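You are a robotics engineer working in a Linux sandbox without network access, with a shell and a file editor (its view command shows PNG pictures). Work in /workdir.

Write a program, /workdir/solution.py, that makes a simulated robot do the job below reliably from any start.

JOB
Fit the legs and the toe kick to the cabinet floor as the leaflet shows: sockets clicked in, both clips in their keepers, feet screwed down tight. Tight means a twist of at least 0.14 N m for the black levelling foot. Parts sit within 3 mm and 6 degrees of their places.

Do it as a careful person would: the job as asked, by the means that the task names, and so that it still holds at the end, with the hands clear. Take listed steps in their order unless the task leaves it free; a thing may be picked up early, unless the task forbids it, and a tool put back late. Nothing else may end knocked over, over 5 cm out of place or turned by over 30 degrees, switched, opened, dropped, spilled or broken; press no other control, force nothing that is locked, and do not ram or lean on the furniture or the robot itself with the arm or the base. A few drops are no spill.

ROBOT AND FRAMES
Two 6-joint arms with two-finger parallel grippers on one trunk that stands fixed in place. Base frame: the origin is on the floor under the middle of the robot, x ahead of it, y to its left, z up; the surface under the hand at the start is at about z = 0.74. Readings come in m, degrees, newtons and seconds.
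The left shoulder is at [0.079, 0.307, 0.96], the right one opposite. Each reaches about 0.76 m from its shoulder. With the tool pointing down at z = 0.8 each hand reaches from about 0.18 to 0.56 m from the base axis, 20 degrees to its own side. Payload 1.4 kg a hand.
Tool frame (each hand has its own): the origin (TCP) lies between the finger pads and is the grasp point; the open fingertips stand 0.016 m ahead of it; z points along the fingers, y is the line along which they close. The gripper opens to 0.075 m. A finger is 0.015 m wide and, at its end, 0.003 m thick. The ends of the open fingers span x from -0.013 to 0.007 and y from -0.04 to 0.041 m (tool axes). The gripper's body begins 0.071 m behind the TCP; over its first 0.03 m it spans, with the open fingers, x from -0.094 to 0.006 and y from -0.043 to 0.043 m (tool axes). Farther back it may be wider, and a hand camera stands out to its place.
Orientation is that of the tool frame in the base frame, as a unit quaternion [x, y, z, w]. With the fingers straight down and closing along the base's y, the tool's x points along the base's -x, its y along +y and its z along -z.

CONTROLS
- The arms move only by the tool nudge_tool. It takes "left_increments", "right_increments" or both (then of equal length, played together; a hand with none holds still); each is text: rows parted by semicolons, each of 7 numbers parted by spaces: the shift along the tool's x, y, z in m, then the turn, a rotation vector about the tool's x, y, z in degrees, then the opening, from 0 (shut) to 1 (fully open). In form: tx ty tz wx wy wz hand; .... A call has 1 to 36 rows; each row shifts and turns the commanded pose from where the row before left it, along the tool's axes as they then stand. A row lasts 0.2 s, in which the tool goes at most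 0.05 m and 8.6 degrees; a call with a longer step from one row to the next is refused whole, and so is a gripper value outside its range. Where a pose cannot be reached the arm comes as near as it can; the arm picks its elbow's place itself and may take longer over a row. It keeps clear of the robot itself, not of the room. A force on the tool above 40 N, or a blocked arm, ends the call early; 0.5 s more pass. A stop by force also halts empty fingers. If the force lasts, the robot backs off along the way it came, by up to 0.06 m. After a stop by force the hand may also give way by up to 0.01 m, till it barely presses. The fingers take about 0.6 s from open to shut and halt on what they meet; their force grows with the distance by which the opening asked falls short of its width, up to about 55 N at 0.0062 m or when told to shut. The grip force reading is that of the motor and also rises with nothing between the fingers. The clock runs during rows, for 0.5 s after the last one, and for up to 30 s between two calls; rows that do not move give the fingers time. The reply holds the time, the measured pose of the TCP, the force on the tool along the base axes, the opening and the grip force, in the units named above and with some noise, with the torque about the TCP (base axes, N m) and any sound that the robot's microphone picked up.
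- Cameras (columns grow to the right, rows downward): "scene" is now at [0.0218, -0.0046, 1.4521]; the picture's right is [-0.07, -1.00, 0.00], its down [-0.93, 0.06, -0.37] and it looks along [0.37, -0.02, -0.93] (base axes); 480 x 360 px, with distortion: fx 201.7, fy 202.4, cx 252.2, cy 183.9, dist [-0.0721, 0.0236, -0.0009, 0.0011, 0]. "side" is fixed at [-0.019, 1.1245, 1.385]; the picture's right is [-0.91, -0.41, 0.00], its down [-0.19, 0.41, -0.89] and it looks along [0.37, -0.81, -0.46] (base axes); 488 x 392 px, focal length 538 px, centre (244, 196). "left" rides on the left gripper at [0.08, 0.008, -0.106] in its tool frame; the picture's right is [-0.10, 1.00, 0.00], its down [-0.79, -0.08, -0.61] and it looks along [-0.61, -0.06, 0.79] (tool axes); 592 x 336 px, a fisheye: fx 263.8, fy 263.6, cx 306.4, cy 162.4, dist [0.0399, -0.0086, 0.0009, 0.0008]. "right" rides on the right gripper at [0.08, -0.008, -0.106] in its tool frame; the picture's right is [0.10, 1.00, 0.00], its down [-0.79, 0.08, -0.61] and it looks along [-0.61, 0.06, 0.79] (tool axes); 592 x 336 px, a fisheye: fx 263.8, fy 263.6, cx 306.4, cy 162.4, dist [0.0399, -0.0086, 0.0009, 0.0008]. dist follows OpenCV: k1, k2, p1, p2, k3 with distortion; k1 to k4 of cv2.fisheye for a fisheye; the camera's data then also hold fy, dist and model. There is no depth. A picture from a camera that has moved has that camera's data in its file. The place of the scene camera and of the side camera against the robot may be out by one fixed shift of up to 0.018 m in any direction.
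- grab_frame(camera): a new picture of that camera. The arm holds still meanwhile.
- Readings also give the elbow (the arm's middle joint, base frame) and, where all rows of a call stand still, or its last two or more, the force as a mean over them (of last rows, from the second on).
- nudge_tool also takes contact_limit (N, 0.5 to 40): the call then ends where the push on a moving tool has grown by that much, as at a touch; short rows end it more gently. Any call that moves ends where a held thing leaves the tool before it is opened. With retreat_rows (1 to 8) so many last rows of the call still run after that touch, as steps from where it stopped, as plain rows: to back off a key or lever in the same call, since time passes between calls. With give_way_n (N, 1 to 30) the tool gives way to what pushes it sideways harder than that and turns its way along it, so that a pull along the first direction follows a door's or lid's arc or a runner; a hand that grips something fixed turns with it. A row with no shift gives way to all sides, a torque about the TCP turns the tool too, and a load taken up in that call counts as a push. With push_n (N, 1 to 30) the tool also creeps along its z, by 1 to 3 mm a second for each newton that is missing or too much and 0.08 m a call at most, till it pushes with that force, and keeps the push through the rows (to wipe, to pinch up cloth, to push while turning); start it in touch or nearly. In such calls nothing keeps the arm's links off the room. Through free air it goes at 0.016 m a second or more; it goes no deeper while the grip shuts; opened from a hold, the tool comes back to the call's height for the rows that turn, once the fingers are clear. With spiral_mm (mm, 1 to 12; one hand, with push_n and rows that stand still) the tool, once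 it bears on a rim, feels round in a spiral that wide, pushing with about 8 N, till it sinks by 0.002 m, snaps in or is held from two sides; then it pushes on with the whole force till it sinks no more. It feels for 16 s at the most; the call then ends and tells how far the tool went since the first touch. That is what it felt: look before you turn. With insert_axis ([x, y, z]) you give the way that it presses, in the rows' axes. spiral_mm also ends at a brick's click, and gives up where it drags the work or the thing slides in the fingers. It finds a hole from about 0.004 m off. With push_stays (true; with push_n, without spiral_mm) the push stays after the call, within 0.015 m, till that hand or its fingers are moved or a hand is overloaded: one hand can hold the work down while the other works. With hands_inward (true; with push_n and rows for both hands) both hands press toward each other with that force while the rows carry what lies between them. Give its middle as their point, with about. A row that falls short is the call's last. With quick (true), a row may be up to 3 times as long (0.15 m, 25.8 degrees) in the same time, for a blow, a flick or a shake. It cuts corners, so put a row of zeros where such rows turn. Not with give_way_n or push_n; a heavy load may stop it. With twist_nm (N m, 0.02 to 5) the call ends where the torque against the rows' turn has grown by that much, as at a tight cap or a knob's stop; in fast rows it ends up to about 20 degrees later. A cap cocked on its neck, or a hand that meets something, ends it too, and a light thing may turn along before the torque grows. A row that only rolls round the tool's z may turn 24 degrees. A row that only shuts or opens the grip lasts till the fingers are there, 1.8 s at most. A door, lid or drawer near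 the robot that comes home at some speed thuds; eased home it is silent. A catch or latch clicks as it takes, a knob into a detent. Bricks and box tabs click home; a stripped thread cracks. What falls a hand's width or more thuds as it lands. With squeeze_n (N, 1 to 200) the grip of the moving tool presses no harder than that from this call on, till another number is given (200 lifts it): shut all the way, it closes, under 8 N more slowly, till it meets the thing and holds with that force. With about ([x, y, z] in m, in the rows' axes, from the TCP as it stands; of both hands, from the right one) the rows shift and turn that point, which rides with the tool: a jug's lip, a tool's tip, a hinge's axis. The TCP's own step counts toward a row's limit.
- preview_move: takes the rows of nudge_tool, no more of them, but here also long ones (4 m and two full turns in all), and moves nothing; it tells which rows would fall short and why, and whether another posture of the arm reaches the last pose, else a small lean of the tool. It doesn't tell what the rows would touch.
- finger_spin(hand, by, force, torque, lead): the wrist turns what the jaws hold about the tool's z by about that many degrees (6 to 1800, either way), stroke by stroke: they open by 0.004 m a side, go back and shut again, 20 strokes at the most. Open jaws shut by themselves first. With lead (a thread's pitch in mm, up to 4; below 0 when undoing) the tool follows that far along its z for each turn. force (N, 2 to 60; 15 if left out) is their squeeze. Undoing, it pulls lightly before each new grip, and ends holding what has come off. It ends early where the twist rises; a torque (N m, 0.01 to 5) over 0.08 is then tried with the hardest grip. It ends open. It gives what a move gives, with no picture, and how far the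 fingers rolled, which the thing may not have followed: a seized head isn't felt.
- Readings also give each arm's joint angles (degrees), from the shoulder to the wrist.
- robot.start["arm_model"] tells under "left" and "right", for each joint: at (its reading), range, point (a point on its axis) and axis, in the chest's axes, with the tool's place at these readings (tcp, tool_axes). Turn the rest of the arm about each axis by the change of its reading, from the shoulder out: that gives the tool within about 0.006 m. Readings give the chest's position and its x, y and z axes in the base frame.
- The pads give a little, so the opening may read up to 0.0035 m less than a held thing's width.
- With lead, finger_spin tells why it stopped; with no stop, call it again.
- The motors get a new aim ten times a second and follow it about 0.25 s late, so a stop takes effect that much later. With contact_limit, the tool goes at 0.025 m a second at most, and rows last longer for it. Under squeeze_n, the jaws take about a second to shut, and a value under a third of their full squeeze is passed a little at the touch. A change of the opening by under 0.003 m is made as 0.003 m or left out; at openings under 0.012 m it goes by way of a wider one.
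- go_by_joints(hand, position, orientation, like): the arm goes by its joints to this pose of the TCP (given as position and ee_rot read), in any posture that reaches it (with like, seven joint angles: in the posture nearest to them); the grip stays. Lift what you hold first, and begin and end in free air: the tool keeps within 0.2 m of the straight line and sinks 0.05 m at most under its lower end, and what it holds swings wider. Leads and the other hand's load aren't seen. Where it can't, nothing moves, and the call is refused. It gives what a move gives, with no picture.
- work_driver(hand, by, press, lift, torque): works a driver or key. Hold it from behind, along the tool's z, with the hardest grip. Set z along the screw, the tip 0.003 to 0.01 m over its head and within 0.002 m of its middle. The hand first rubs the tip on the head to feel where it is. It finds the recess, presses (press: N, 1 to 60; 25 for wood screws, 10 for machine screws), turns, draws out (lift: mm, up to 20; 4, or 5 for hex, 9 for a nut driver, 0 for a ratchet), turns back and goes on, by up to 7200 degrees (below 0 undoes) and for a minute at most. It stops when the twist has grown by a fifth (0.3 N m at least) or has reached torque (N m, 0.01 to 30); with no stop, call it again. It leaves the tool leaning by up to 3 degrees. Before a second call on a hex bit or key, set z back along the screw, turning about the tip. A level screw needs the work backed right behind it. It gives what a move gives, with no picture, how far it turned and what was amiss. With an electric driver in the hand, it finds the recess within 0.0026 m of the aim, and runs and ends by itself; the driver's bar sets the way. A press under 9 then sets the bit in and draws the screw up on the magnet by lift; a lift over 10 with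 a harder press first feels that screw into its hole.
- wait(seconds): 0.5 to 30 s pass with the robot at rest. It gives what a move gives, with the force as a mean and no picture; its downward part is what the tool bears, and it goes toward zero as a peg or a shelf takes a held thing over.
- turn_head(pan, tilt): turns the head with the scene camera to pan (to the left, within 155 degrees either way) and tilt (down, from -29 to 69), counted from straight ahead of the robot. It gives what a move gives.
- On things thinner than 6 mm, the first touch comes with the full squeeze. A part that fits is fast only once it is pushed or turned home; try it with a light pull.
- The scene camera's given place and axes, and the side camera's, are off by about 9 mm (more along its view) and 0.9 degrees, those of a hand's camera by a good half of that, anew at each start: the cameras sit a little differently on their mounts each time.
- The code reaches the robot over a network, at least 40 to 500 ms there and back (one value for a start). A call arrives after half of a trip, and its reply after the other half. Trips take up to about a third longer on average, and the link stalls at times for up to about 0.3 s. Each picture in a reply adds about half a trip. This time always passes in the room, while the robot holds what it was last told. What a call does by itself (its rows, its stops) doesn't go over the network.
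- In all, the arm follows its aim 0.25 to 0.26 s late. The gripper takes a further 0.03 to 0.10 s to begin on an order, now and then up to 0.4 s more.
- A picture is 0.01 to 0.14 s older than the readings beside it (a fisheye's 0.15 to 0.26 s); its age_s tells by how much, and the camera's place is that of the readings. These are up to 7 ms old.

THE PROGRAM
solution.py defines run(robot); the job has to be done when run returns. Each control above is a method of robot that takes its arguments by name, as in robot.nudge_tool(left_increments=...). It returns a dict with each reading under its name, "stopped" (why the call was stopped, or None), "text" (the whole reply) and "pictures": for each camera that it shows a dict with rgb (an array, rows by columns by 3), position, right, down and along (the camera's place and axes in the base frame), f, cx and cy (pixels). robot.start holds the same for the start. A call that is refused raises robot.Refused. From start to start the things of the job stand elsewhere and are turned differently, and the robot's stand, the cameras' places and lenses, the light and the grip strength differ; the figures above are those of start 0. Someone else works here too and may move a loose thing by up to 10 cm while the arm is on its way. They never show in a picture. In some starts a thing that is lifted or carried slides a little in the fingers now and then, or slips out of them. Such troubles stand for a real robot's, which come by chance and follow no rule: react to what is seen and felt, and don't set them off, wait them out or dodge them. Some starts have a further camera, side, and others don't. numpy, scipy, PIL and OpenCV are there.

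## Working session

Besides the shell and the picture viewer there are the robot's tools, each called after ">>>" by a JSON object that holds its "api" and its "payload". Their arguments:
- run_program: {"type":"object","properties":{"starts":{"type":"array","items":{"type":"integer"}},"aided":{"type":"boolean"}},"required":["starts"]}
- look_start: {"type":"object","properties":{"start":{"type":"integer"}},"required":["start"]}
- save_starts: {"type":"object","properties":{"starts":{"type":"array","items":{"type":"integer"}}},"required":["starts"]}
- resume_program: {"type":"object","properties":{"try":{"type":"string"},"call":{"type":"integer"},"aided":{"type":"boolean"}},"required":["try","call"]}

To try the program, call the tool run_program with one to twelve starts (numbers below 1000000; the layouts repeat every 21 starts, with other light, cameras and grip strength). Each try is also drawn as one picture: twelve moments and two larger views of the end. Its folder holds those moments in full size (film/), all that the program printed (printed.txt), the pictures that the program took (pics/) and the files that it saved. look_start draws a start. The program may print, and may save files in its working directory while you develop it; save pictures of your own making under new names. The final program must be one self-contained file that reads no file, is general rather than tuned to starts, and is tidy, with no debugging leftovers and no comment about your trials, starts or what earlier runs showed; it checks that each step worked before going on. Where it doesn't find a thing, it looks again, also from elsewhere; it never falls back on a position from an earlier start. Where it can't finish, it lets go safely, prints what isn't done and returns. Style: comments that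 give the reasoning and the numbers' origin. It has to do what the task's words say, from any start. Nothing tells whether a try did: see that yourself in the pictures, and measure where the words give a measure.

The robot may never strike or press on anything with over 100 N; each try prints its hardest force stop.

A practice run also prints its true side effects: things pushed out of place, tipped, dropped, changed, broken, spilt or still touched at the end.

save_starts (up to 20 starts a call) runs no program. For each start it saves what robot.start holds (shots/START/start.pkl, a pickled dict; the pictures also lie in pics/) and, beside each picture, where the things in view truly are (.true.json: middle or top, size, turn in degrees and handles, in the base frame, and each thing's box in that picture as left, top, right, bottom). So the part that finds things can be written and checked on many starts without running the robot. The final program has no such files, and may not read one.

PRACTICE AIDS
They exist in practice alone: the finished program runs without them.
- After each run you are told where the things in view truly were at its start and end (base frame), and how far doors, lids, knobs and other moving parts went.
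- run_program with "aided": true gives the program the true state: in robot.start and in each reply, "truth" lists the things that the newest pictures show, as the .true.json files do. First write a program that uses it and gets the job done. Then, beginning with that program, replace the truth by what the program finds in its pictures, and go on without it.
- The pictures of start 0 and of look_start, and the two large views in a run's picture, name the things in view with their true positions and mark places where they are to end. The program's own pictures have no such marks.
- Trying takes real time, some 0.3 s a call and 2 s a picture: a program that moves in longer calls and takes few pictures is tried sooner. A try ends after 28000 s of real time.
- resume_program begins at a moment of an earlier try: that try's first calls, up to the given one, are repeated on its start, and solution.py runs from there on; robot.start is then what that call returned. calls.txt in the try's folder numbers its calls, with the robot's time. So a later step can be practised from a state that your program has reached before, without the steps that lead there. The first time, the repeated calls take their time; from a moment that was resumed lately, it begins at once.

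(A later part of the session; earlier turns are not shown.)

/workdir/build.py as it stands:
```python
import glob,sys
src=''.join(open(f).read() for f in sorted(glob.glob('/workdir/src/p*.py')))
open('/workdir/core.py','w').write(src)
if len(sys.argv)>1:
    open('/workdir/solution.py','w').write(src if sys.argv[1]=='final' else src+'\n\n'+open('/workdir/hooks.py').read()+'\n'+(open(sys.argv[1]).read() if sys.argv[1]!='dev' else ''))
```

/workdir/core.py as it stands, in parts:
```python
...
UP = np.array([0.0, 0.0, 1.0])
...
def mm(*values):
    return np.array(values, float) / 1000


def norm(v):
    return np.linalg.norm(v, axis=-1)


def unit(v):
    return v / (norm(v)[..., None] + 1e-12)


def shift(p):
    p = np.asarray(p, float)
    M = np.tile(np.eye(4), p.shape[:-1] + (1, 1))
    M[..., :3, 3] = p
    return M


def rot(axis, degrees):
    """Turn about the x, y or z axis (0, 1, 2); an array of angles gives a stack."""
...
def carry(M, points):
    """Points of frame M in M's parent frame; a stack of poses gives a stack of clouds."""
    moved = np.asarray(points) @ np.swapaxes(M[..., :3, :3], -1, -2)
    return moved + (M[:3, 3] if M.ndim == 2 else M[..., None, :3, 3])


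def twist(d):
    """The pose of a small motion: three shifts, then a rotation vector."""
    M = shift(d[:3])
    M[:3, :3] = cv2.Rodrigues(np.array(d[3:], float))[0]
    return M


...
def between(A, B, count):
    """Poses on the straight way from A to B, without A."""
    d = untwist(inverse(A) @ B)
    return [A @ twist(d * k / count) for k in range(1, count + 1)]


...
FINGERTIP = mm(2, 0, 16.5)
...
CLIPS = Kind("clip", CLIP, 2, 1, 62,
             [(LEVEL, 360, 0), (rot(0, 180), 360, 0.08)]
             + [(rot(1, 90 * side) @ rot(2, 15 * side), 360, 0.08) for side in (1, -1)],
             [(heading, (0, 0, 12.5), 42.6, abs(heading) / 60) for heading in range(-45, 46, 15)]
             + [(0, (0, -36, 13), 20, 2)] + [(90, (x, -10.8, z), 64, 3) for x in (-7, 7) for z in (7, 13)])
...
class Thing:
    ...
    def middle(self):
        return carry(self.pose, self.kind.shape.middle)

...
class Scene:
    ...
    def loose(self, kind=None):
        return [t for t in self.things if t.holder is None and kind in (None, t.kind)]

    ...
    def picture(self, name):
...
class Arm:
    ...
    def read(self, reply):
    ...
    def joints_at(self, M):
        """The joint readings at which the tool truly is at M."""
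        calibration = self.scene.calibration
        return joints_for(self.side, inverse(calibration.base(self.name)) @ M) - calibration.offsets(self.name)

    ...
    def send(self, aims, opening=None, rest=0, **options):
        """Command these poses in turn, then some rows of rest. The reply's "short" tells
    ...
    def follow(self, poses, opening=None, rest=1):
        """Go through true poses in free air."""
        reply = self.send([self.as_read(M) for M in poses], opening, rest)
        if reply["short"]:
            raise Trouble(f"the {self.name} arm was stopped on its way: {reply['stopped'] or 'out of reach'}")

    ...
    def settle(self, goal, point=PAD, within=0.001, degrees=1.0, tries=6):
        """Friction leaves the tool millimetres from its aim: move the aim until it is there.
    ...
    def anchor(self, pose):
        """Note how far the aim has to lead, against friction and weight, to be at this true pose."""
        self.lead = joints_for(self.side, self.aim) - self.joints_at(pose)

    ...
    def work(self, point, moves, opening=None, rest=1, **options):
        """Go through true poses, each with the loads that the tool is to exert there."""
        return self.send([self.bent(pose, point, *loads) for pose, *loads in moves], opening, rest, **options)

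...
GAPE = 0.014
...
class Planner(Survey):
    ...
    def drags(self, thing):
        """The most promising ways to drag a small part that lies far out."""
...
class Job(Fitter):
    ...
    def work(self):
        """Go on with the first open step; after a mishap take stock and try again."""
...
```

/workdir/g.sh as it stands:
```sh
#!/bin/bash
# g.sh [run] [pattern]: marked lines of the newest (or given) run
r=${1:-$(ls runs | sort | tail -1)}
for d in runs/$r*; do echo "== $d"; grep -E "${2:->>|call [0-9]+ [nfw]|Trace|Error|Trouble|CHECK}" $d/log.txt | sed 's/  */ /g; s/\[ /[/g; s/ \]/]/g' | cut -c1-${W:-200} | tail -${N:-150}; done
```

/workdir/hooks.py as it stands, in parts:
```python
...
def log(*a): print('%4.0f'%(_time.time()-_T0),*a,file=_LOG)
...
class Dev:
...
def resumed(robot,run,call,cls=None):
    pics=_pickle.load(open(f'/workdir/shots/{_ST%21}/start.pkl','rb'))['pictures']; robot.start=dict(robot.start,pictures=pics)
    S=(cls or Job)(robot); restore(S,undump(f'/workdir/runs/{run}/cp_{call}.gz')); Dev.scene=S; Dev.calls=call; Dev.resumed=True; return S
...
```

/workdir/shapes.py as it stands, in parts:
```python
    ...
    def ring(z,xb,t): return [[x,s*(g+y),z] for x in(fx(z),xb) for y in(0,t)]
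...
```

```bash
cd /workdir && cut -c1-200 runs/057_start161/log.txt | sed -n 1,50p
```

```text
   1 picture 1 left call 56
   1 >> start [(array([804., 373., 750.]), 98.0, 0)] tip [762.2 368.6 805.7] F [-4.4  0.   1.8] w74.9
   3   settle 2 [-0.1  0.8  0.2] [ 0.1  0.1 -0.1] F7
   4 >>   work 60  F [-7.5 -2.5  2. ] T [-0.02, -0.07, 0.03] w18.4
   4 >>   work 61  F [4.1 0.4 3.7] T [0.01, -0.03, -0.02] w18.7
   7 picture 2 left call 64
   7 >> shut 0 0 [(array([803., 376., 771.]), 99.0, 53)] tip [784.8 369.8 747.5] F [-2.6 -0.6  5.5] w4.3
   9 >>   work 65  F [ 1.3 -0.2  1.5] T [-0.01, 0.01, 0.02] w4.3
  11 picture 3 left call 69
  11 >> away [(array([776., 376., 750.]), 106.0, 0)] tip [749.1 364.9 784.9] F [ 4.6  1.3 -1. ] w18.4
  13   settle 2 [-0.9  0.2  0.5] [0.2 0.1 0.1] F4
  14 >>   work 73  F [-6.6 -0.5  2.1] T [-0.01, -0.05, -0.04] w18.4
  14 >>   work 74  F [ 5.3  1.6 -2.7] T [-0.05, 0.04, -0.02] w18.4
  16   settle 2 [-1.  -0.1 -0.5] [-0.1  0.2 -0.2] F6
  16 >>   work 77  F [-5.7 -1.6  2.7] T [0.02, -0.09, 0.0] w18.4
  17 >>   work 78  F [ 5.9  0.2 -2.3] T [-0.05, 0.07, 0.0] w18.4
  19   settle 3 [-0.   0.4 -0.4] [-0.   0.3 -0.2] F2
  20 >>   work 82  F [-7.  -0.4  2.4] T [-0.04, -0.08, 0.03] w18.4
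  21 >>   work 83  F [ 6.3  0.7 -2.7] T [-0.03, 0.08, 0.03] w18.4
  23   settle 3 [-1.   0.3 -1.1] [0.3 0.  0.1] F3
  24 >>   work 87  F [-7.1 -0.6  1.5] T [-0.03, -0.07, 0.0] w18.4
  24 >>   work 88  F [2.6 0.8 4.7] T [-0.05, -0.03, -0.05] w18.7
  26 picture 4 left call 91
  26 >> shut 3 0 [(array([751., 440., 758.]), -59.0, 90)] tip [752.9 370.2 738.3] F [-0.9 -0.5  3.9] w0.0
  27 >>   work 92  F [-2.2  0.7 -0.1] T [0.02, -0.03, -0.07] w0.0
  29 picture 5 left call 96
  29 >> away [(array([751., 440., 758.]), -59.0, 90)] tip [752.8 365.4 785.9] F [ 4.5  1.7 -1.4] w18.0
```

```bash
cd /workdir && cat > e9.py <<'EOF'
@guarded
def run(robot):
    S=resumed(robot,'054_start161',54); arm=S.arms['left']
    clip=max(S.loose(CLIPS),key=lambda t:t.middle[0])
    def look(tag):
        S.picture('left'); u=[u for u in Dev.truth if 'clip' in u['name']][:1]
        log('>>',tag,[(np.round(np.array(x['centre'])*1000),x['yaw'],x['tilt']) for x in u],'tip',carry(arm.pose,FINGERTIP)*1000,'F',arm.force,'w%.1f'%(arm.width*1000))
        return u[0]
    ds=sorted(S.drags(clip),key=lambda d:d.cost)
    drag=min(ds,key=lambda d:norm(arm.joints_at(d.pick)-[8.1,84.6,34.8,10.4,4.3,94.6]))
    out=unit(drag.pick[:3,2]*[1,1,0]); side=np.cross(UP,out)
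    pick=shift(0.003*UP)@drag.pick; entry=shift(0.005*UP-0.012*out)@pick
    u=look('start'); ring=lambda u:np.array(u['centre'])+carry(rot(2,u['yaw']),mm(0,11,0)); r0=ring(u)
    for dx,dy,dz in ((0,0,0),(3,0,0),(0,3,-3),(0,-3,3),(3,3,3),(-3,-3,-3),(-3,0,0),(-3,3,3),(0,-5,0)):
        D=shift((ring(u)-r0)*[1,1,0]+mm(dx,dy,dz)); drag.pick,drag.entry=D@pick,D@entry
        arm.send([],0.03,rest=2)
        arm.settle(drag.entry, FINGERTIP, 0.0015, 2, tries=8); arm.anchor(arm.pose)
        arm.work(FINGERTIP,[(p,-4*UP) for p in [drag.entry,*between(drag.entry,drag.pick,3)]],rest=2); look('in')
        arm.send([],0,rest=2,squeeze_n=6); look('shut %d %d %d'%(dx,dy,dz))
        back=shift((r0-ring(u))*[1,1,0]+mm(-5,0,-3))@drag.pick
        arm.work(FINGERTIP,[(shift(0.02*UP)@drag.pick,0*UP),(shift(0.02*UP)@back,0*UP),(back,0*UP)],rest=2)
        arm.send([], drag.width + GAPE, rest=3)
        arm.follow([back@shift(-0.02*UP),shift(0.02*UP)@back@shift(-0.03*UP)],rest=2); u=look('away')
        if u['tilt']>10: break
EOF
python3 build.py e9.py
```

```text
(no output)
```

>>> {"api": "resume_program", "payload": {"try": "054_start161", "call": 54, "aided": true}}

```text
start 161: the program ran to its end; ended at 307 s after 135 calls; force stops 1, the hardest at 40 N; side effects: none; picture: runs/058_start161/film.png
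truly, at the start (base frame, m): cabinet floor panel middle [0.525, 0.102, 0.749], turned 85.0 degrees; grey cabinet leg middle [0.599, 0.424, 0.779], turned -3.0 degrees; grey cabinet leg middle [0.626, 0.346, 0.779], turned -67.0 degrees; grey cabinet leg middle [0.312, -0.148, 0.779], turned 110.0 degrees; grey cabinet leg middle [0.49, -0.349, 0.779], turned 51.0 degrees; blue toe kick clip middle [0.804, 0.373, 0.75], turned 98.0 degrees; blue toe kick clip middle [0.697, -0.261, 0.75], turned 129.0 degrees; brown toe kick board middle [0.319, 0.113, 0.782], turned -84.0 degrees; black leg socket middle [0.406, -0.33, 0.756], turned -36.0 degrees; black levelling foot middle [0.387, 0.352, 0.755], turned 163.0 degrees; black leg socket middle [0.781, -0.167, 0.756], turned -1.0 degrees; black levelling foot middle [0.557, 0.572, 0.755], turned 68.0 degrees; black leg socket middle [0.556, -0.393, 0.756], turned 94.0 degrees; black levelling foot middle [0.532, 0.367, 0.755], turned -141.0 degrees; black leg socket middle [0.595, -0.258, 0.758], turned 94.0 degrees; black levelling foot middle [0.406, 0.578, 0.755], turned 65.0 degrees
truly, at the end (base frame, m): cabinet floor panel middle [0.525, 0.102, 0.749], turned 85.0 degrees; grey cabinet leg middle [0.599, 0.424, 0.779], turned -3.0 degrees; grey cabinet leg middle [0.626, 0.346, 0.779], turned -67.0 degrees; grey cabinet leg middle [0.312, -0.148, 0.779], turned 110.0 degrees; grey cabinet leg middle [0.49, -0.349, 0.779], turned 51.0 degrees; blue toe kick clip middle [0.823, 0.371, 0.75], turned 84.0 degrees; blue toe kick clip middle [0.697, -0.261, 0.75], turned 129.0 degrees; brown toe kick board middle [0.319, 0.113, 0.782], turned -84.0 degrees; black leg socket middle [0.406, -0.33, 0.756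], turned -36.0 degrees; black levelling foot middle [0.387, 0.352, 0.755], turned 163.0 degrees; black leg socket middle [0.781, -0.167, 0.756], turned -1.0 degrees; black levelling foot middle [0.557, 0.572, 0.755], turned 68.0 degrees; black leg socket middle [0.556, -0.393, 0.756], turned 94.0 degrees; black levelling foot middle [0.532, 0.367, 0.755], turned -141.0 degrees; black leg socket middle [0.595, -0.258, 0.758], turned 94.0 degrees; black levelling foot middle [0.406, 0.578, 0.755], turned 65.0 degrees
```

```bash
cd /workdir && W=200 ./g.sh 058 '>> [a-v]|  call'
```

```text
== runs/058_start161
 1 >> start [(array([804., 373., 750.]), 98.0, 0)] tip [762.2 368.6 805.7] F [-4.4 0. 1.8] w74.9
 4 call 60 nudge_tool {} stopped in row 5 (left hand): the force on the tool passed its limit at 40 N (the readings are from after the stop); the commanded pose is now the measured one
 5 >> in [(array([804., 373., 750.]), 98.0, 0)] tip [776.7 367.1 752.2] F [0.3 -0.5 2.3] w30.2
 8 >> shut 0 0 0 [(array([812., 372., 750.]), 93.0, 0)] tip [776.1 366.6 751.5] F [-1.1 0.3 -1.2] w0.0
 10 >> away [(array([816., 373., 750.]), 91.0, 0)] tip [754.3 363.7 780.5] F [5.2 1.7 -1.2] w18.0
 14 >> in [(array([816., 373., 750.]), 91.0, 0)] tip [787.9 368.9 751.3] F [-1.7 0.4 2.1] w29.9
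 17 >> shut 3 0 0 [(array([822., 371., 750.]), 84.0, 0)] tip [782. 368.8 741.3] F [2.3 -0.3 -1.4] w0.0
 20 >> away [(array([822., 371., 750.]), 84.0, 0)] tip [758.4 362.9 781.3] F [6.7 0.9 -2.5] w18.0
 24 >> in [(array([822., 371., 750.]), 84.0, 0)] tip [787.9 370.3 753.1] F [4.4 0.2 -0.8] w29.9
 27 >> shut 0 3 -3 [(array([822., 371., 750.]), 84.0, 0)] tip [780.1 370. 744.9] F [-0.5 -0.1 -1.5] w0.0
 29 >> away [(array([822., 371., 750.]), 84.0, 0)] tip [754.9 365.5 779.3] F [1.9 0.1 -0.9] w18.0
 34 >> in [(array([822., 371., 750.]), 84.0, 0)] tip [784. 365.8 752.4] F [-2. -0.7 -0.4] w29.9
 36 >> shut 0 -3 3 [(array([822., 371., 750.]), 84.0, 0)] tip [782.8 365.6 752.8] F [0.2 0.4 0.2] w0.0
 40 >> away [(array([822., 371., 750.]), 84.0, 0)] tip [754.4 361.5 784.7] F [5.9 1.3 -1.8] w18.0
 44 >> in [(array([822., 371., 750.]), 84.0, 0)] tip [779.9 370. 755.] F [1.2 0.6 -1.8] w29.9
 47 >> shut 3 3 3 [(array([822., 371., 750.]), 84.0, 0)] tip [778.6 370.4 755.1] F [-1.1 -0.7 -0.4] w0.0
 50 >> away [(array([822., 371., 750.]), 84.0, 0)] tip [756.6 367.7 784.8] F [6.6 0.1 -2.4] w18.0
 55 >> in [(array([822., 371., 750.]), 84.0, 0)] tip [789.6 365.4 751.4] F [-3. 0.1 2.4] w29.9
 58 >> shut -3 -3 -3 [(array([823., 371., 750.]), 84.0, 0)] tip [783.3 365.3 740.7] F [1.2 1.1 0.] w0.0
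 60 >> away [(array([823., 371., 750.]), 84.0, 0)] tip [750.9 361.7 778.3] F [6.1 1. -2.2] w18.0
 64 >> in [(array([823., 371., 750.]), 84.0, 0)] tip [787.8 368.1 751.9] F [2.7 1.5 1.2] w29.9
 66 >> shut -3 0 0 [(array([823., 371., 750.]), 84.0, 0)] tip [783.1 368. 747.3] F [-0.8 0.1 0.1] w0.0
 68 >> away [(array([823., 371., 750.]), 84.0, 0)] tip [752.2 364. 783.1] F [4.9 1.1 -2.] w18.0
 74 >> in [(array([823., 371., 750.]), 84.0, 0)] tip [785.7 371. 752.6] F [-0.1 -0.1 0.1] w29.9
 76 >> shut -3 3 3 [(array([823., 371., 750.]), 84.0, 0)] tip [778.9 370.9 742.9] F [3.1 0. -1.5] w0.0
 79 >> away [(array([823., 371., 750.]), 84.0, 0)] tip [752.3 367.1 785.3] F [5.6 0.3 -1.5] w18.0
 82 >> in [(array([823., 371., 750.]), 84.0, 0)] tip [786.1 362.8 752.9] F [4.5 0.9 0.5] w29.9
 84 >> shut 0 -5 0 [(array([823., 371., 750.]), 84.0, 0)] tip [780.9 362.6 748.4] F [-2.1 -0.6 0.5] w0.0
 87 >> away [(array([823., 371., 750.]), 84.0, 0)] tip [755.6 359.6 783.2] F [5.5 0.4 -1.6] w18.0
```

```bash
cd /workdir && cat > e9.py <<'EOF'
@guarded
def run(robot):
    S=resumed(robot,'054_start161',54); arm=S.arms['left']
    clip=max(S.loose(CLIPS),key=lambda t:t.middle[0])
    def look(tag):
        S.picture('left'); u=[u for u in Dev.truth if 'clip' in u['name']][:1]
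        log('>>',tag,[(np.round(np.array(x['centre'])*1000),x['yaw'],x['tilt']) for x in u],'tip',carry(arm.pose,FINGERTIP)*1000,'F',arm.force,'w%.1f'%(arm.width*1000))
        return u[0]
    ds=sorted(S.drags(clip),key=lambda d:d.cost)
    drag=min(ds,key=lambda d:norm(arm.joints_at(d.pick)-[8.1,84.6,34.8,10.4,4.3,94.6]))
    pick=shift(-0.003*UP)@drag.pick; entry=shift(-0.003*UP)@drag.entry
    u=look('start'); ring=lambda u:np.array(u['centre'])+carry(rot(2,u['yaw']),mm(0,11,0)); r0=ring(u)
    for dx,dy,dz in ((0,0,0),(3,0,0),(0,3,-3),(0,-3,-3),(3,3,-6),(-3,-3,-6),(-3,0,0),(-3,3,2),(0,-5,0),(0,5,0)):
        D=shift((ring(u)-r0)*[1,1,0]+mm(dx,dy,dz)); drag.pick,drag.entry=D@pick,D@entry
        arm.send([],0.018,rest=2)
        arm.settle(drag.entry, FINGERTIP, 0.0015, 2, tries=8); arm.anchor(arm.pose)
        arm.work(FINGERTIP,[(p,0*UP) for p in between(drag.entry,drag.pick,3)],rest=2); look('in')
        arm.work(FINGERTIP,[(drag.pick,-4*UP)],rest=2)
        arm.send([],0,rest=2,squeeze_n=6); look('shut %d %d %d'%(dx,dy,dz))
        back=shift((r0-ring(u))*[1,1,0]+mm(-5,0,0))@drag.pick
        arm.work(FINGERTIP,[(shift(0.02*UP)@drag.pick,0*UP),(shift(0.02*UP)@back,0*UP),(back,0*UP)],rest=2)
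        arm.send([], drag.width + GAPE, rest=3)
        arm.follow([back@shift(-0.02*UP),shift(0.02*UP)@back@shift(-0.03*UP)],rest=2); u=look('away')
        if u['tilt']>10 or u['centre'][0]>0.812: break
EOF
python3 build.py e9.py
```

```text
(no output)
```

>>> {"api": "resume_program", "payload": {"try": "054_start161", "call": 54, "aided": true}}

```text
start 161: the program ran to its end; ended at 136 s after 17 calls; force stops 0; side effects: none; picture: runs/059_start161/film.png
truly, at the start (base frame, m): cabinet floor panel middle [0.525, 0.102, 0.749], turned 85.0 degrees; grey cabinet leg middle [0.599, 0.424, 0.779], turned -3.0 degrees; grey cabinet leg middle [0.626, 0.346, 0.779], turned -67.0 degrees; grey cabinet leg middle [0.312, -0.148, 0.779], turned 110.0 degrees; grey cabinet leg middle [0.49, -0.349, 0.779], turned 51.0 degrees; blue toe kick clip middle [0.804, 0.373, 0.75], turned 98.0 degrees; blue toe kick clip middle [0.697, -0.261, 0.75], turned 129.0 degrees; brown toe kick board middle [0.319, 0.113, 0.782], turned -84.0 degrees; black leg socket middle [0.406, -0.33, 0.756], turned -36.0 degrees; black levelling foot middle [0.387, 0.352, 0.755], turned 163.0 degrees; black leg socket middle [0.781, -0.167, 0.756], turned -1.0 degrees; black levelling foot middle [0.557, 0.572, 0.755], turned 68.0 degrees; black leg socket middle [0.556, -0.393, 0.756], turned 94.0 degrees; black levelling foot middle [0.532, 0.367, 0.755], turned -141.0 degrees; black leg socket middle [0.595, -0.258, 0.758], turned 94.0 degrees; black levelling foot middle [0.406, 0.578, 0.755], turned 65.0 degrees
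truly, at the end (base frame, m): cabinet floor panel middle [0.525, 0.102, 0.749], turned 85.0 degrees; grey cabinet leg middle [0.599, 0.424, 0.779], turned -3.0 degrees; grey cabinet leg middle [0.626, 0.346, 0.779], turned -67.0 degrees; grey cabinet leg middle [0.312, -0.148, 0.779], turned 110.0 degrees; grey cabinet leg middle [0.49, -0.349, 0.779], turned 51.0 degrees; blue toe kick clip middle [0.825, 0.378, 0.75], turned 99.0 degrees; blue toe kick clip middle [0.697, -0.261, 0.75], turned 129.0 degrees; brown toe kick board middle [0.319, 0.113, 0.782], turned -84.0 degrees; black leg socket middle [0.406, -0.33, 0.756], turned -36.0 degrees; black levelling foot middle [0.387, 0.352, 0.755], turned 163.0 degrees; black leg socket middle [0.781, -0.167, 0.756], turned -1.0 degrees; black levelling foot middle [0.557, 0.572, 0.755], turned 68.0 degrees; black leg socket middle [0.556, -0.393, 0.756], turned 94.0 degrees; black levelling foot middle [0.532, 0.367, 0.755], turned -141.0 degrees; black leg socket middle [0.595, -0.258, 0.758], turned 94.0 degrees; black levelling foot middle [0.406, 0.578, 0.755], turned 65.0 degrees
```

```bash
cd /workdir && W=200 ./g.sh 059 '>> [a-v]|  call'
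```

```text
== runs/059_start161
 1 >> start [(array([804., 373., 750.]), 98.0, 0)] tip [762.2 368.6 805.7] F [-4.4 0. 1.8] w74.9
 6 >> in [(array([810., 374., 750.]), 97.0, 0)] tip [786.8 368.8 748.6] F [-6.8 -1.7 1.5] w18.4
 11 >> shut 0 0 0 [(array([812., 379., 755.]), 106.0, 11)] tip [787.5 369.5 749.2] F [-4.8 -1.7 7.1] w10.4
 15 >> away [(array([825., 378., 750.]), 99.0, 0)] tip [756.4 364.3 782.6] F [4.6 0.9 -1.7] w17.6
```

```bash
cd /workdir && sed -i "s/squeeze_n=6)/squeeze_n=200)/" e9.py && python3 build.py e9.py
```

```text
(no output)
```

>>> {"api": "resume_program", "payload": {"try": "054_start161", "call": 54, "aided": true}}

```text
start 161: the program ran to its end; ended at 135 s after 17 calls; force stops 0; side effects: none; picture: runs/060_start161/film.png
truly, at the start (base frame, m): cabinet floor panel middle [0.525, 0.102, 0.749], turned 85.0 degrees; grey cabinet leg middle [0.599, 0.424, 0.779], turned -3.0 degrees; grey cabinet leg middle [0.626, 0.346, 0.779], turned -67.0 degrees; grey cabinet leg middle [0.312, -0.148, 0.779], turned 110.0 degrees; grey cabinet leg middle [0.49, -0.349, 0.779], turned 51.0 degrees; blue toe kick clip middle [0.804, 0.373, 0.75], turned 98.0 degrees; blue toe kick clip middle [0.697, -0.261, 0.75], turned 129.0 degrees; brown toe kick board middle [0.319, 0.113, 0.782], turned -84.0 degrees; black leg socket middle [0.406, -0.33, 0.756], turned -36.0 degrees; black levelling foot middle [0.387, 0.352, 0.755], turned 163.0 degrees; black leg socket middle [0.781, -0.167, 0.756], turned -1.0 degrees; black levelling foot middle [0.557, 0.572, 0.755], turned 68.0 degrees; black leg socket middle [0.556, -0.393, 0.756], turned 94.0 degrees; black levelling foot middle [0.532, 0.367, 0.755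], turned -141.0 degrees; black leg socket middle [0.595, -0.258, 0.758], turned 94.0 degrees; black levelling foot middle [0.406, 0.578, 0.755], turned 65.0 degrees
truly, at the end (base frame, m): cabinet floor panel middle [0.525, 0.102, 0.749], turned 85.0 degrees; grey cabinet leg middle [0.599, 0.424, 0.779], turned -3.0 degrees; grey cabinet leg middle [0.626, 0.346, 0.779], turned -67.0 degrees; grey cabinet leg middle [0.312, -0.148, 0.779], turned 110.0 degrees; grey cabinet leg middle [0.49, -0.349, 0.779], turned 51.0 degrees; blue toe kick clip middle [0.761, 0.328, 0.752], turned 145.0 degrees; blue toe kick clip middle [0.697, -0.261, 0.75], turned 129.0 degrees; brown toe kick board middle [0.319, 0.113, 0.782], turned -84.0 degrees; black leg socket middle [0.406, -0.33, 0.756], turned -36.0 degrees; black levelling foot middle [0.387, 0.352, 0.755], turned 163.0 degrees; black leg socket middle [0.781, -0.167, 0.756], turned -1.0 degrees; black levelling foot middle [0.557, 0.572, 0.755], turned 68.0 degrees; black leg socket middle [0.556, -0.393, 0.756], turned 94.0 degrees; black levelling foot middle [0.532, 0.367, 0.755], turned -141.0 degrees; black leg socket middle [0.595, -0.258, 0.758], turned 94.0 degrees; black levelling foot middle [0.406, 0.578, 0.755], turned 65.0 degrees
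```

```bash
cd /workdir && W=200 ./g.sh 060 '>> [a-v]|  call'; grep -l "DRAG clip" runs/0[345]*/log.txt
```

```text
== runs/060_start161
 1 >> start [(array([804., 373., 750.]), 98.0, 0)] tip [762.2 368.6 805.7] F [-4.4 0. 1.8] w74.9
 6 >> in [(array([811., 375., 750.]), 96.0, 0)] tip [787.6 369.6 750.1] F [-5.7 -0.8 2.1] w18.4
 9 >> shut 0 0 0 [(array([761., 328., 752.]), 145.0, 176)] tip [781.2 368.7 738.7] F [2.4 0. 3.3] w0.0
 12 >> away [(array([761., 328., 752.]), 145.0, 176)] tip [755.6 365.3 781.1] F [5.1 1.8 -2.5] w18.0
runs/041_start56/log.txt
runs/042_start77/log.txt
runs/042_start98/log.txt
runs/043_start98/log.txt
runs/044_start98/log.txt
runs/045_start98/log.txt
runs/046_start98/log.txt
runs/047_start119/log.txt
runs/048_start140/log.txt
runs/049_start140/log.txt
runs/050_start140/log.txt
runs/054_start161/log.txt
```

```bash
cd /workdir && cat > e9.py <<'EOF'
@guarded
def run(robot):
    S=resumed(robot,'054_start161',54); arm=S.arms['left']
    clip=max(S.loose(CLIPS),key=lambda t:t.middle[0])
    def look(tag):
        S.picture('left'); u=[u for u in Dev.truth if 'clip' in u['name']][:1]
        log('>>',tag,[(np.round(np.array(x['centre'])*1000),x['yaw'],x['tilt']) for x in u],'tip',carry(arm.pose,FINGERTIP)*1000,'F',arm.force,'w%.1f'%(arm.width*1000))
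        return u[0]
    ds=sorted(S.drags(clip),key=lambda d:d.cost)
    drag=min(ds,key=lambda d:norm(arm.joints_at(d.pick)-[8.1,84.6,34.8,10.4,4.3,94.6]))
    out=unit(drag.pick[:3,2]*[1,1,0])
    pick=shift(-0.003*UP)@drag.pick@shift(mm(4,0,0)); entry=shift(-0.003*UP)@drag.entry@shift(mm(4,0,0))
    u=look('start'); ring=lambda u:np.array(u['centre'])+carry(rot(2,u['yaw']),mm(0,11,0)); r0=ring(u)
    for n,(dx,dy,dz) in enumerate(((0,0,0),(3,0,0),(0,3,-3),(0,-3,-3),(3,3,-6),(-3,-3,-6),(-3,0,0),(-3,3,2),(0,-5,0),(0,5,0))):
        D=shift((ring(u)-r0)*[1,1,0]+mm(dx,dy,dz)); drag.pick,drag.entry=D@pick,D@entry
        arm.send([],0.018,rest=2)
        arm.settle(drag.entry, FINGERTIP, 0.0015, 2, tries=8); arm.anchor(arm.pose)
        arm.work(FINGERTIP,[(p,0*UP) for p in between(drag.entry,drag.pick,3)],rest=2); look('in')
        arm.work(FINGERTIP,[(drag.pick,-4*UP)],rest=2)
        arm.send([],0,rest=2,squeeze_n=6); look('shut %d %d %d'%(dx,dy,dz))
        for k in (5,10,15,20):
            arm.work(FINGERTIP,[(shift(-k/1000*out)@drag.pick,-4*UP)],rest=1)
            if n==0 or k==20: look('back %d'%k)
        back=shift((r0-ring(u))*[1,1,0]+mm(-5,0,0))@drag.pick
        arm.work(FINGERTIP,[(shift(0.02*UP-0.02*out)@drag.pick,0*UP),(shift(0.02*UP)@back,0*UP),(back,0*UP)],rest=2)
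        arm.send([], drag.width + GAPE, rest=3)
        arm.follow([back@shift(-0.02*UP),shift(0.02*UP)@back@shift(-0.03*UP)],rest=2); u=look('away')
        if u['tilt']>10 or u['centre'][0]>0.812: break
EOF
python3 build.py e9.py
```

```text
(no output)
```

>>> {"api": "resume_program", "payload": {"try": "054_start161", "call": 54, "aided": true}}

```text
start 161: the program ran to its end; ended at 225 s after 95 calls; force stops 0; side effects: none; picture: runs/061_start161/film.png
truly, at the start (base frame, m): cabinet floor panel middle [0.525, 0.102, 0.749], turned 85.0 degrees; grey cabinet leg middle [0.599, 0.424, 0.779], turned -3.0 degrees; grey cabinet leg middle [0.626, 0.346, 0.779], turned -67.0 degrees; grey cabinet leg middle [0.312, -0.148, 0.779], turned 110.0 degrees; grey cabinet leg middle [0.49, -0.349, 0.779], turned 51.0 degrees; blue toe kick clip middle [0.804, 0.373, 0.75], turned 98.0 degrees; blue toe kick clip middle [0.697, -0.261, 0.75], turned 129.0 degrees; brown toe kick board middle [0.319, 0.113, 0.782], turned -84.0 degrees; black leg socket middle [0.406, -0.33, 0.756], turned -36.0 degrees; black levelling foot middle [0.387, 0.352, 0.755], turned 163.0 degrees; black leg socket middle [0.781, -0.167, 0.756], turned -1.0 degrees; black levelling foot middle [0.557, 0.572, 0.755], turned 68.0 degrees; black leg socket middle [0.556, -0.393, 0.756], turned 94.0 degrees; black levelling foot middle [0.532, 0.367, 0.755], turned -141.0 degrees; black leg socket middle [0.595, -0.258, 0.758], turned 94.0 degrees; black levelling foot middle [0.406, 0.578, 0.755], turned 65.0 degrees
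truly, at the end (base frame, m): cabinet floor panel middle [0.525, 0.102, 0.749], turned 85.0 degrees; grey cabinet leg middle [0.599, 0.424, 0.779], turned -3.0 degrees; grey cabinet leg middle [0.624, 0.343, 0.779], turned -65.0 degrees; grey cabinet leg middle [0.312, -0.148, 0.779], turned 110.0 degrees; grey cabinet leg middle [0.49, -0.349, 0.779], turned 51.0 degrees; blue toe kick clip middle [0.778, 0.324, 0.759], turned -75.0 degrees; blue toe kick clip middle [0.697, -0.261, 0.75], turned 129.0 degrees; brown toe kick board middle [0.319, 0.113, 0.782], turned -84.0 degrees; black leg socket middle [0.406, -0.33, 0.756], turned -36.0 degrees; black levelling foot middle [0.387, 0.352, 0.755], turned 163.0 degrees; black leg socket middle [0.781, -0.167, 0.756], turned -1.0 degrees; black levelling foot middle [0.557, 0.572, 0.755], turned 68.0 degrees; black leg socket middle [0.556, -0.393, 0.756], turned 94.0 degrees; black levelling foot middle [0.532, 0.367, 0.755], turned -141.0 degrees; black leg socket middle [0.595, -0.258, 0.758], turned 94.0 degrees; black levelling foot middle [0.406, 0.578, 0.755], turned 65.0 degrees
```

```bash
cd /workdir && W=200 ./g.sh 061 '>> [a-v]|  call'
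```

```text
== runs/061_start161
 1 >> start [(array([804., 373., 750.]), 98.0, 0)] tip [762.2 368.6 805.7] F [-4.4 0. 1.8] w74.9
 6 >> in [(array([811., 374., 750.]), 97.0, 0)] tip [787.9 365.8 748.3] F [-6.6 -1.3 2.5] w18.4
 9 >> shut 0 0 0 [(array([812., 374., 753.]), 97.0, 6)] tip [788.6 366.5 747.7] F [2.5 0.5 5.7] w13.0
 12 >> back 5 [(array([809., 373., 761.]), 96.0, 22)] tip [785.4 365.4 749.6] F [-1.7 -1.2 5.7] w9.4
 16 >> back 10 [(array([789., 371., 773.]), 93.0, 60)] tip [777.9 364.4 744.] F [3.3 -0.6 2.8] w6.1
 18 >> back 15 [(array([784., 370., 773.]), 93.0, 62)] tip [773. 363.4 743.7] F [5.7 0.6 2.5] w6.5
 20 >> back 20 [(array([779., 369., 773.]), 93.0, 62)] tip [768.2 362.2 743.7] F [5.2 1.1 2.2] w6.5
 24 >> away [(array([786., 370., 750.]), 93.0, 0)] tip [756.8 361.1 781.7] F [5.5 0.7 -1.9] w18.0
 28 >> in [(array([796., 372., 750.]), 89.0, 0)] tip [774. 363.4 751.5] F [-6.6 -0.5 1.7] w18.0
 30 >> shut 3 0 0 [(array([795., 371., 754.]), 89.0, 8)] tip [772.3 363.8 748.1] F [0. 0.2 4.7] w12.2
 35 >> back 20 [(array([764., 366., 772.]), 89.0, 61)] tip [752.9 360.2 744.4] F [4.2 1.2 2.] w6.1
 39 >> away [(array([803., 365., 750.]), 77.0, 0)] tip [760.6 361.7 782.7] F [5.8 0. -1.3] w17.6
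 44 >> in [(array([811., 368., 750.]), 73.0, 0)] tip [788.9 364.6 748.1] F [-6.9 -0.5 1.7] w17.6
 47 >> shut 0 3 -3 [(array([813., 369., 754.]), 76.0, 7)] tip [788.7 364.8 747.7] F [-5.6 -0.4 7.3] w12.2
 52 >> back 20 [(array([782., 364., 772.]), 76.0, 60)] tip [769.8 361.4 743.8] F [5.3 0.2 2.4] w5.8
 57 >> away [(array([786., 368., 750.]), 64.0, 0)] tip [758.4 364.4 780.4] F [6.1 0.6 -1.7] w17.6
 60 >> in [(array([793., 368., 750.]), 61.0, 0)] tip [772.6 364.7 749.3] F [-7.2 -1.4 3.] w17.6
 63 >> shut 0 -3 -3 [(array([793., 366., 756.]), 60.0, 13)] tip [772.4 364.4 747.1] F [-5.9 0.3 6.3] w12.2
 64 call 139 nudge_tool {} stopped in row 2 (left hand): the held thing left the tool; the commanded pose is now the measured one
 65 call 140 nudge_tool {} stopped in row 2 (left hand): the held thing left the tool; the commanded pose is now the measured one
 67 >> back 20 [(array([782., 330., 759.]), -79.0, 90)] tip [749.8 359.7 739.2] F [7.1 1.9 0.7] w0.0
 70 >> away [(array([778., 324., 759.]), -75.0, 90)] tip [757.8 358.7 778.4] F [6.1 1.1 -1.5] w18.0
```

```bash
cd /workdir && python3 - <<'EOF'
s=open('e9.py').read()
s=s.replace("squeeze_n=6","squeeze_n=3").replace("mm(4,0,0)","mm(2,0,0)")
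s=s.replace("((0,0,0),(3,0,0),(0,3,-3),(0,-3,-3),(3,3,-6),(-3,-3,-6),(-3,0,0),(-3,3,2),(0,-5,0),(0,5,0))","((0,0,0),(3,2,0),(0,-2,-3),(0,4,-3),(3,-4,-5),(-3,2,-5),(-3,0,0),(-3,-2,2),(0,6,0),(0,-6,0))")
s=s.replace("if n==0 or k==20","if k==20").replace("; look('in')","")
open('e9.py','w').write(s)
EOF
python3 build.py e9.py
```

```text
(no output)
```

>>> {"api": "resume_program", "payload": {"try": "054_start161", "call": 54, "aided": true}}

```text
start 161: the program ran to its end; ended at 172 s after 43 calls; force stops 0; side effects: none; picture: runs/062_start161/film.png
truly, at the start (base frame, m): cabinet floor panel middle [0.525, 0.102, 0.749], turned 85.0 degrees; grey cabinet leg middle [0.599, 0.424, 0.779], turned -3.0 degrees; grey cabinet leg middle [0.626, 0.346, 0.779], turned -67.0 degrees; grey cabinet leg middle [0.312, -0.148, 0.779], turned 110.0 degrees; grey cabinet leg middle [0.49, -0.349, 0.779], turned 51.0 degrees; blue toe kick clip middle [0.804, 0.373, 0.75], turned 98.0 degrees; blue toe kick clip middle [0.697, -0.261, 0.75], turned 129.0 degrees; brown toe kick board middle [0.319, 0.113, 0.782], turned -84.0 degrees; black leg socket middle [0.406, -0.33, 0.756], turned -36.0 degrees; black levelling foot middle [0.387, 0.352, 0.755], turned 163.0 degrees; black leg socket middle [0.781, -0.167, 0.756], turned -1.0 degrees; black levelling foot middle [0.557, 0.572, 0.755], turned 68.0 degrees; black leg socket middle [0.556, -0.393, 0.756], turned 94.0 degrees; black levelling foot middle [0.532, 0.367, 0.755], turned -141.0 degrees; black leg socket middle [0.595, -0.258, 0.758], turned 94.0 degrees; black levelling foot middle [0.406, 0.578, 0.755], turned 65.0 degrees
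truly, at the end (base frame, m): cabinet floor panel middle [0.525, 0.102, 0.749], turned 85.0 degrees; grey cabinet leg middle [0.599, 0.424, 0.779], turned -3.0 degrees; grey cabinet leg middle [0.626, 0.346, 0.779], turned -67.0 degrees; grey cabinet leg middle [0.312, -0.148, 0.779], turned 110.0 degrees; grey cabinet leg middle [0.49, -0.349, 0.779], turned 51.0 degrees; blue toe kick clip middle [0.787, 0.33, 0.759], turned -95.0 degrees; blue toe kick clip middle [0.697, -0.261, 0.75], turned 129.0 degrees; brown toe kick board middle [0.319, 0.113, 0.782], turned -84.0 degrees; black leg socket middle [0.406, -0.33, 0.756], turned -36.0 degrees; black levelling foot middle [0.387, 0.352, 0.755], turned 163.0 degrees; black leg socket middle [0.781, -0.167, 0.756], turned -1.0 degrees; black levelling foot middle [0.557, 0.572, 0.755], turned 68.0 degrees; black leg socket middle [0.556, -0.393, 0.756], turned 94.0 degrees; black levelling foot middle [0.532, 0.367, 0.755], turned -141.0 degrees; black leg socket middle [0.595, -0.258, 0.758], turned 94.0 degrees; black levelling foot middle [0.406, 0.578, 0.755], turned 65.0 degrees
```

```bash
cd /workdir && W=200 ./g.sh 062 '>> [a-v]|  call'
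```

```text
== runs/062_start161
 1 >> start [(array([804., 373., 750.]), 98.0, 0)] tip [762.2 368.6 805.7] F [-4.4 0. 1.8] w74.9
 9 >> shut 0 0 0 [(array([812., 376., 752.]), 97.0, 4)] tip [787.9 367.4 748.4] F [-6.6 -0.7 6.2] w12.2
 14 >> back 20 [(array([775., 370., 773.]), 91.0, 82)] tip [767.2 365. 742.6] F [6.3 0.7 1.4] w6.1
 15 call 74 nudge_tool {} stopped in row 5 (left hand): the held thing left the tool; the commanded pose is now the measured one
 19 >> away [(array([812., 369., 750.]), 74.0, 0)] tip [756.9 362.5 781.2] F [6.2 0.2 -1.1] w18.0
 27 >> shut 3 2 0 [(array([821., 370., 750.]), 72.0, 0)] tip [795.1 369.4 751.1] F [3.3 1.5 3.] w14.8
 32 >> back 20 [(array([771., 368., 771.]), 107.0, 126)] tip [776.1 366.8 739.7] F [0.8 0.1 2.1] w0.0
 34 >> away [(array([787., 330., 759.]), -95.0, 90)] tip [760.2 363.7 779.2] F [5.9 1.2 -2.1] w18.0
```

```bash
cd /workdir && python3 - <<'EOF'
s=open('e9.py').read()
s=s.replace("squeeze_n=3","squeeze_n=7").replace("mm(2,0,0)","mm(3,0,0)")
a=s.index("        for k in (5,10"); b=s.index("        back=")
s=s[:a]+"""        arm.work(FINGERTIP,[(shift(-k/1000*out)@drag.pick,-f*UP) for k,f in ((3,4),(6,4),(9,3),(12,1))],rest=1); look('back')
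        arm.send([],0,rest=1,squeeze_n=20)
"""+s[b:]
s=s.replace("(shift(0.02*UP-0.02*out)@drag.pick,0*UP)","(shift(0.02*UP-0.012*out)@drag.pick,0*UP)").replace("mm(-5,0,0))@drag.pick","mm(-10,0,0))@drag.pick")
open('e9.py','w').write(s)
EOF
python3 build.py e9.py
```

```text
(no output)
```

>>> {"api": "resume_program", "payload": {"try": "054_start161", "call": 54, "aided": true}}

```text
start 161: the program ran to its end; ended at 158 s after 37 calls; force stops 0; side effects: none; picture: runs/063_start161/film.png
truly, at the start (base frame, m): cabinet floor panel middle [0.525, 0.102, 0.749], turned 85.0 degrees; grey cabinet leg middle [0.599, 0.424, 0.779], turned -3.0 degrees; grey cabinet leg middle [0.626, 0.346, 0.779], turned -67.0 degrees; grey cabinet leg middle [0.312, -0.148, 0.779], turned 110.0 degrees; grey cabinet leg middle [0.49, -0.349, 0.779], turned 51.0 degrees; blue toe kick clip middle [0.804, 0.373, 0.75], turned 98.0 degrees; blue toe kick clip middle [0.697, -0.261, 0.75], turned 129.0 degrees; brown toe kick board middle [0.319, 0.113, 0.782], turned -84.0 degrees; black leg socket middle [0.406, -0.33, 0.756], turned -36.0 degrees; black levelling foot middle [0.387, 0.352, 0.755], turned 163.0 degrees; black leg socket middle [0.781, -0.167, 0.756], turned -1.0 degrees; black levelling foot middle [0.557, 0.572, 0.755], turned 68.0 degrees; black leg socket middle [0.556, -0.393, 0.756], turned 94.0 degrees; black levelling foot middle [0.532, 0.367, 0.755], turned -141.0 degrees; black leg socket middle [0.595, -0.258, 0.758], turned 94.0 degrees; black levelling foot middle [0.406, 0.578, 0.755], turned 65.0 degrees
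truly, at the end (base frame, m): cabinet floor panel middle [0.525, 0.102, 0.749], turned 85.0 degrees; grey cabinet leg middle [0.599, 0.424, 0.779], turned -3.0 degrees; grey cabinet leg middle [0.624, 0.344, 0.779], turned -67.0 degrees; grey cabinet leg middle [0.312, -0.148, 0.779], turned 110.0 degrees; grey cabinet leg middle [0.49, -0.349, 0.779], turned 51.0 degrees; blue toe kick clip middle [0.827, 0.375, 0.75], turned 90.0 degrees; blue toe kick clip middle [0.697, -0.261, 0.75], turned 129.0 degrees; brown toe kick board middle [0.319, 0.113, 0.782], turned -84.0 degrees; black leg socket middle [0.406, -0.33, 0.756], turned -36.0 degrees; black levelling foot middle [0.387, 0.352, 0.755], turned 163.0 degrees; black leg socket middle [0.781, -0.167, 0.756], turned -1.0 degrees; black levelling foot middle [0.557, 0.572, 0.755], turned 68.0 degrees; black leg socket middle [0.556, -0.393, 0.756], turned 94.0 degrees; black levelling foot middle [0.532, 0.367, 0.755], turned -141.0 degrees; black leg socket middle [0.595, -0.258, 0.758], turned 94.0 degrees; black levelling foot middle [0.406, 0.578, 0.755], turned 65.0 degrees
```

```bash
cd /workdir && W=200 ./g.sh 063 '>> [a-v]|  call'
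```

```text
== runs/063_start161
 1 >> start [(array([804., 373., 750.]), 98.0, 0)] tip [762.2 368.6 805.7] F [-4.4 0. 1.8] w74.9
 8 >> shut 0 0 0 [(array([814., 375., 757.]), 98.0, 13)] tip [789.6 368. 749.4] F [2.8 0.2 4.7] w10.4
 10 >> back [(array([788., 372., 772.]), 92.0, 58)] tip [776.8 365. 745.9] F [-1. 0.1 0.7] w5.8
 15 >> away [(array([772., 369., 750.]), 101.0, 0)] tip [752.6 362.6 782.6] F [5.3 1.3 -1.2] w17.6
 21 >> shut 3 2 0 [(array([785., 373., 754.]), 102.0, 7)] tip [760.3 364.5 749.4] F [0.8 -0.3 6.6] w10.8
 23 >> back [(array([756., 368., 773.]), 101.0, 77)] tip [747.1 361.3 745.5] F [4.4 0.2 -1.1] w6.1
 28 >> away [(array([827., 375., 750.]), 90.0, 0)] tip [755.3 365.2 781.1] F [5.4 1. -1.9] w17.6
```

```bash
cd /workdir && cat > e9.py <<'EOF'
@guarded
def run(robot):
    S=resumed(robot,'054_start161',54); arm=S.arms['left']
    clip=max(S.loose(CLIPS),key=lambda t:t.middle[0])
    def look(tag):
        S.picture('left'); u=[u for u in Dev.truth if 'clip' in u['name']][:1]
        log('>>',tag,[(np.round(np.array(x['centre'])*1000),x['yaw'],x['tilt']) for x in u],'tip',carry(arm.pose,FINGERTIP)*1000,'Fz %.1f'%arm.force[2],'w%.1f'%(arm.width*1000))
        return u[0]
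    ds=sorted(S.drags(clip),key=lambda d:d.cost)
    drag=min(ds,key=lambda d:norm(arm.joints_at(d.pick)-[8.1,84.6,34.8,10.4,4.3,94.6]))
    out=unit(drag.pick[:3,2]*[1,1,0]); side=np.cross(UP,out)
    pick=shift(-0.003*UP)@drag.pick@shift(mm(3,0,0)); entry=shift(-0.003*UP)@drag.entry@shift(mm(3,0,0))
    u=look('start'); ring=lambda u:np.array(u['centre'])+carry(rot(2,u['yaw']),mm(0,11,0)); r0=ring(u)
    for n,(dx,dy,dz) in enumerate(((0,0,0),(3,2,0),(0,-2,-3),(0,4,-3),(3,-4,-5),(-3,2,-5),(-3,0,0),(-3,-2,2),(0,6,0),(0,-6,0))):
        D=shift((ring(u)-r0)*[1,1,0]+mm(dx,dy,dz)); drag.pick,drag.entry=D@pick,D@entry
        arm.send([],0.018,rest=2)
        arm.settle(drag.entry, FINGERTIP, 0.0015, 2, tries=8); arm.anchor(arm.pose)
        arm.work(FINGERTIP,[(p,0*UP) for p in between(drag.entry,drag.pick,3)],rest=2)
        arm.work(FINGERTIP,[(drag.pick,-4*UP)],rest=2)
        arm.send([],0,rest=2,squeeze_n=10); look('shut %d %d %d'%(dx,dy,dz))
        for k in (3,6,9,12):
            arm.work(FINGERTIP,[(shift(-k/1000*out)@drag.pick,-4*UP)],rest=1)
            if arm.width<0.0075: break
        look('back %d'%k)
        tip=carry(drag.pick,FINGERTIP); end=shift(tip-0.025*out+0.02*side*(-1)**n)@twist([0,0,0,*(side*np.radians(10))])@shift(-tip)@drag.pick
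        arm.work(FINGERTIP,[(shift(0.02*UP-0.012*out)@drag.pick,0*UP),(shift(0.02*UP)@end,0*UP),(end,0*UP)],rest=2); look('held')
        arm.send([], drag.width + GAPE, rest=3)
        arm.follow([end@shift(-0.01*UP),shift(0.03*UP)@end@shift(-0.01*UP)],rest=2); u=look('away')
        if u['tilt']>10 or u['centre'][0]>0.812: break
        need=(r0-ring(u))@out-0.012
        if need>0.005:
            at=shift((ring(u)-r0)*[1,1,0]-0.016*out+0.003*UP)@pick
            arm.follow([shift(0.03*UP-0.006*out)@at],0); arm.follow([shift(-0.006*out)@at,at,shift((need+0.003)*out)@at,shift(need*out-0.006*out+0.03*UP)@at]); arm.send([],0.018,rest=2); u=look('pushed')
            if u['tilt']>10: break
EOF
python3 build.py e9.py
```

```text
(no output)
```

>>> {"api": "resume_program", "payload": {"try": "054_start161", "call": 54, "aided": true}}

```text
start 161: the program ran to its end; ended at 141 s after 20 calls; force stops 0; side effects: none; picture: runs/064_start161/film.png
truly, at the start (base frame, m): cabinet floor panel middle [0.525, 0.102, 0.749], turned 85.0 degrees; grey cabinet leg middle [0.599, 0.424, 0.779], turned -3.0 degrees; grey cabinet leg middle [0.626, 0.346, 0.779], turned -67.0 degrees; grey cabinet leg middle [0.312, -0.148, 0.779], turned 110.0 degrees; grey cabinet leg middle [0.49, -0.349, 0.779], turned 51.0 degrees; blue toe kick clip middle [0.804, 0.373, 0.75], turned 98.0 degrees; blue toe kick clip middle [0.697, -0.261, 0.75], turned 129.0 degrees; brown toe kick board middle [0.319, 0.113, 0.782], turned -84.0 degrees; black leg socket middle [0.406, -0.33, 0.756], turned -36.0 degrees; black levelling foot middle [0.387, 0.352, 0.755], turned 163.0 degrees; black leg socket middle [0.781, -0.167, 0.756], turned -1.0 degrees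; black levelling foot middle [0.557, 0.572, 0.755], turned 68.0 degrees; black leg socket middle [0.556, -0.393, 0.756], turned 94.0 degrees; black levelling foot middle [0.532, 0.367, 0.755], turned -141.0 degrees; black leg socket middle [0.595, -0.258, 0.758], turned 94.0 degrees; black levelling foot middle [0.406, 0.578, 0.755], turned 65.0 degrees
truly, at the end (base frame, m): cabinet floor panel middle [0.525, 0.102, 0.749], turned 85.0 degrees; grey cabinet leg middle [0.599, 0.424, 0.779], turned -3.0 degrees; grey cabinet leg middle [0.626, 0.346, 0.779], turned -67.0 degrees; grey cabinet leg middle [0.312, -0.148, 0.779], turned 110.0 degrees; grey cabinet leg middle [0.49, -0.349, 0.779], turned 51.0 degrees; blue toe kick clip middle [0.77, 0.326, 0.759], turned -133.0 degrees; blue toe kick clip middle [0.697, -0.261, 0.75], turned 129.0 degrees; brown toe kick board middle [0.319, 0.113, 0.782], turned -84.0 degrees; black leg socket middle [0.406, -0.33, 0.756], turned -36.0 degrees; black levelling foot middle [0.387, 0.352, 0.755], turned 163.0 degrees; black leg socket middle [0.781, -0.167, 0.756], turned -1.0 degrees; black levelling foot middle [0.557, 0.572, 0.755], turned 68.0 degrees; black leg socket middle [0.556, -0.393, 0.756], turned 94.0 degrees; black levelling foot middle [0.532, 0.367, 0.755], turned -141.0 degrees; black leg socket middle [0.595, -0.258, 0.758], turned 94.0 degrees; black levelling foot middle [0.406, 0.578, 0.755], turned 65.0 degrees
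```

```bash
cd /workdir && W=200 ./g.sh 064 '>> [a-v]|  call' | sed 's/\[(array(//'
```

```text
== runs/064_start161
 1 >> start [804., 373., 750.]), 98.0, 0)] tip [762.2 368.6 805.7] Fz 1.8 w74.9
 7 >> shut 0 0 0 [812., 374., 755.]), 97.0, 9)] tip [787.9 366.7 748.8] Fz 6.1 w11.5
 8 call 65 nudge_tool {} stopped in row 2 (left hand): the held thing left the tool; the commanded pose is now the measured one
 10 >> back 3 [770., 326., 759.]), -133.0, 90)] tip [779.5 364.9 740.6] Fz 0.8 w0.0
 12 >> held [770., 326., 759.]), -133.0, 90)] tip [759.7 381.5 747.5] Fz 2.4 w0.0
 15 >> away [770., 326., 759.]), -133.0, 90)] tip [751.8 379.7 781.3] Fz -1.1 w18.0
```

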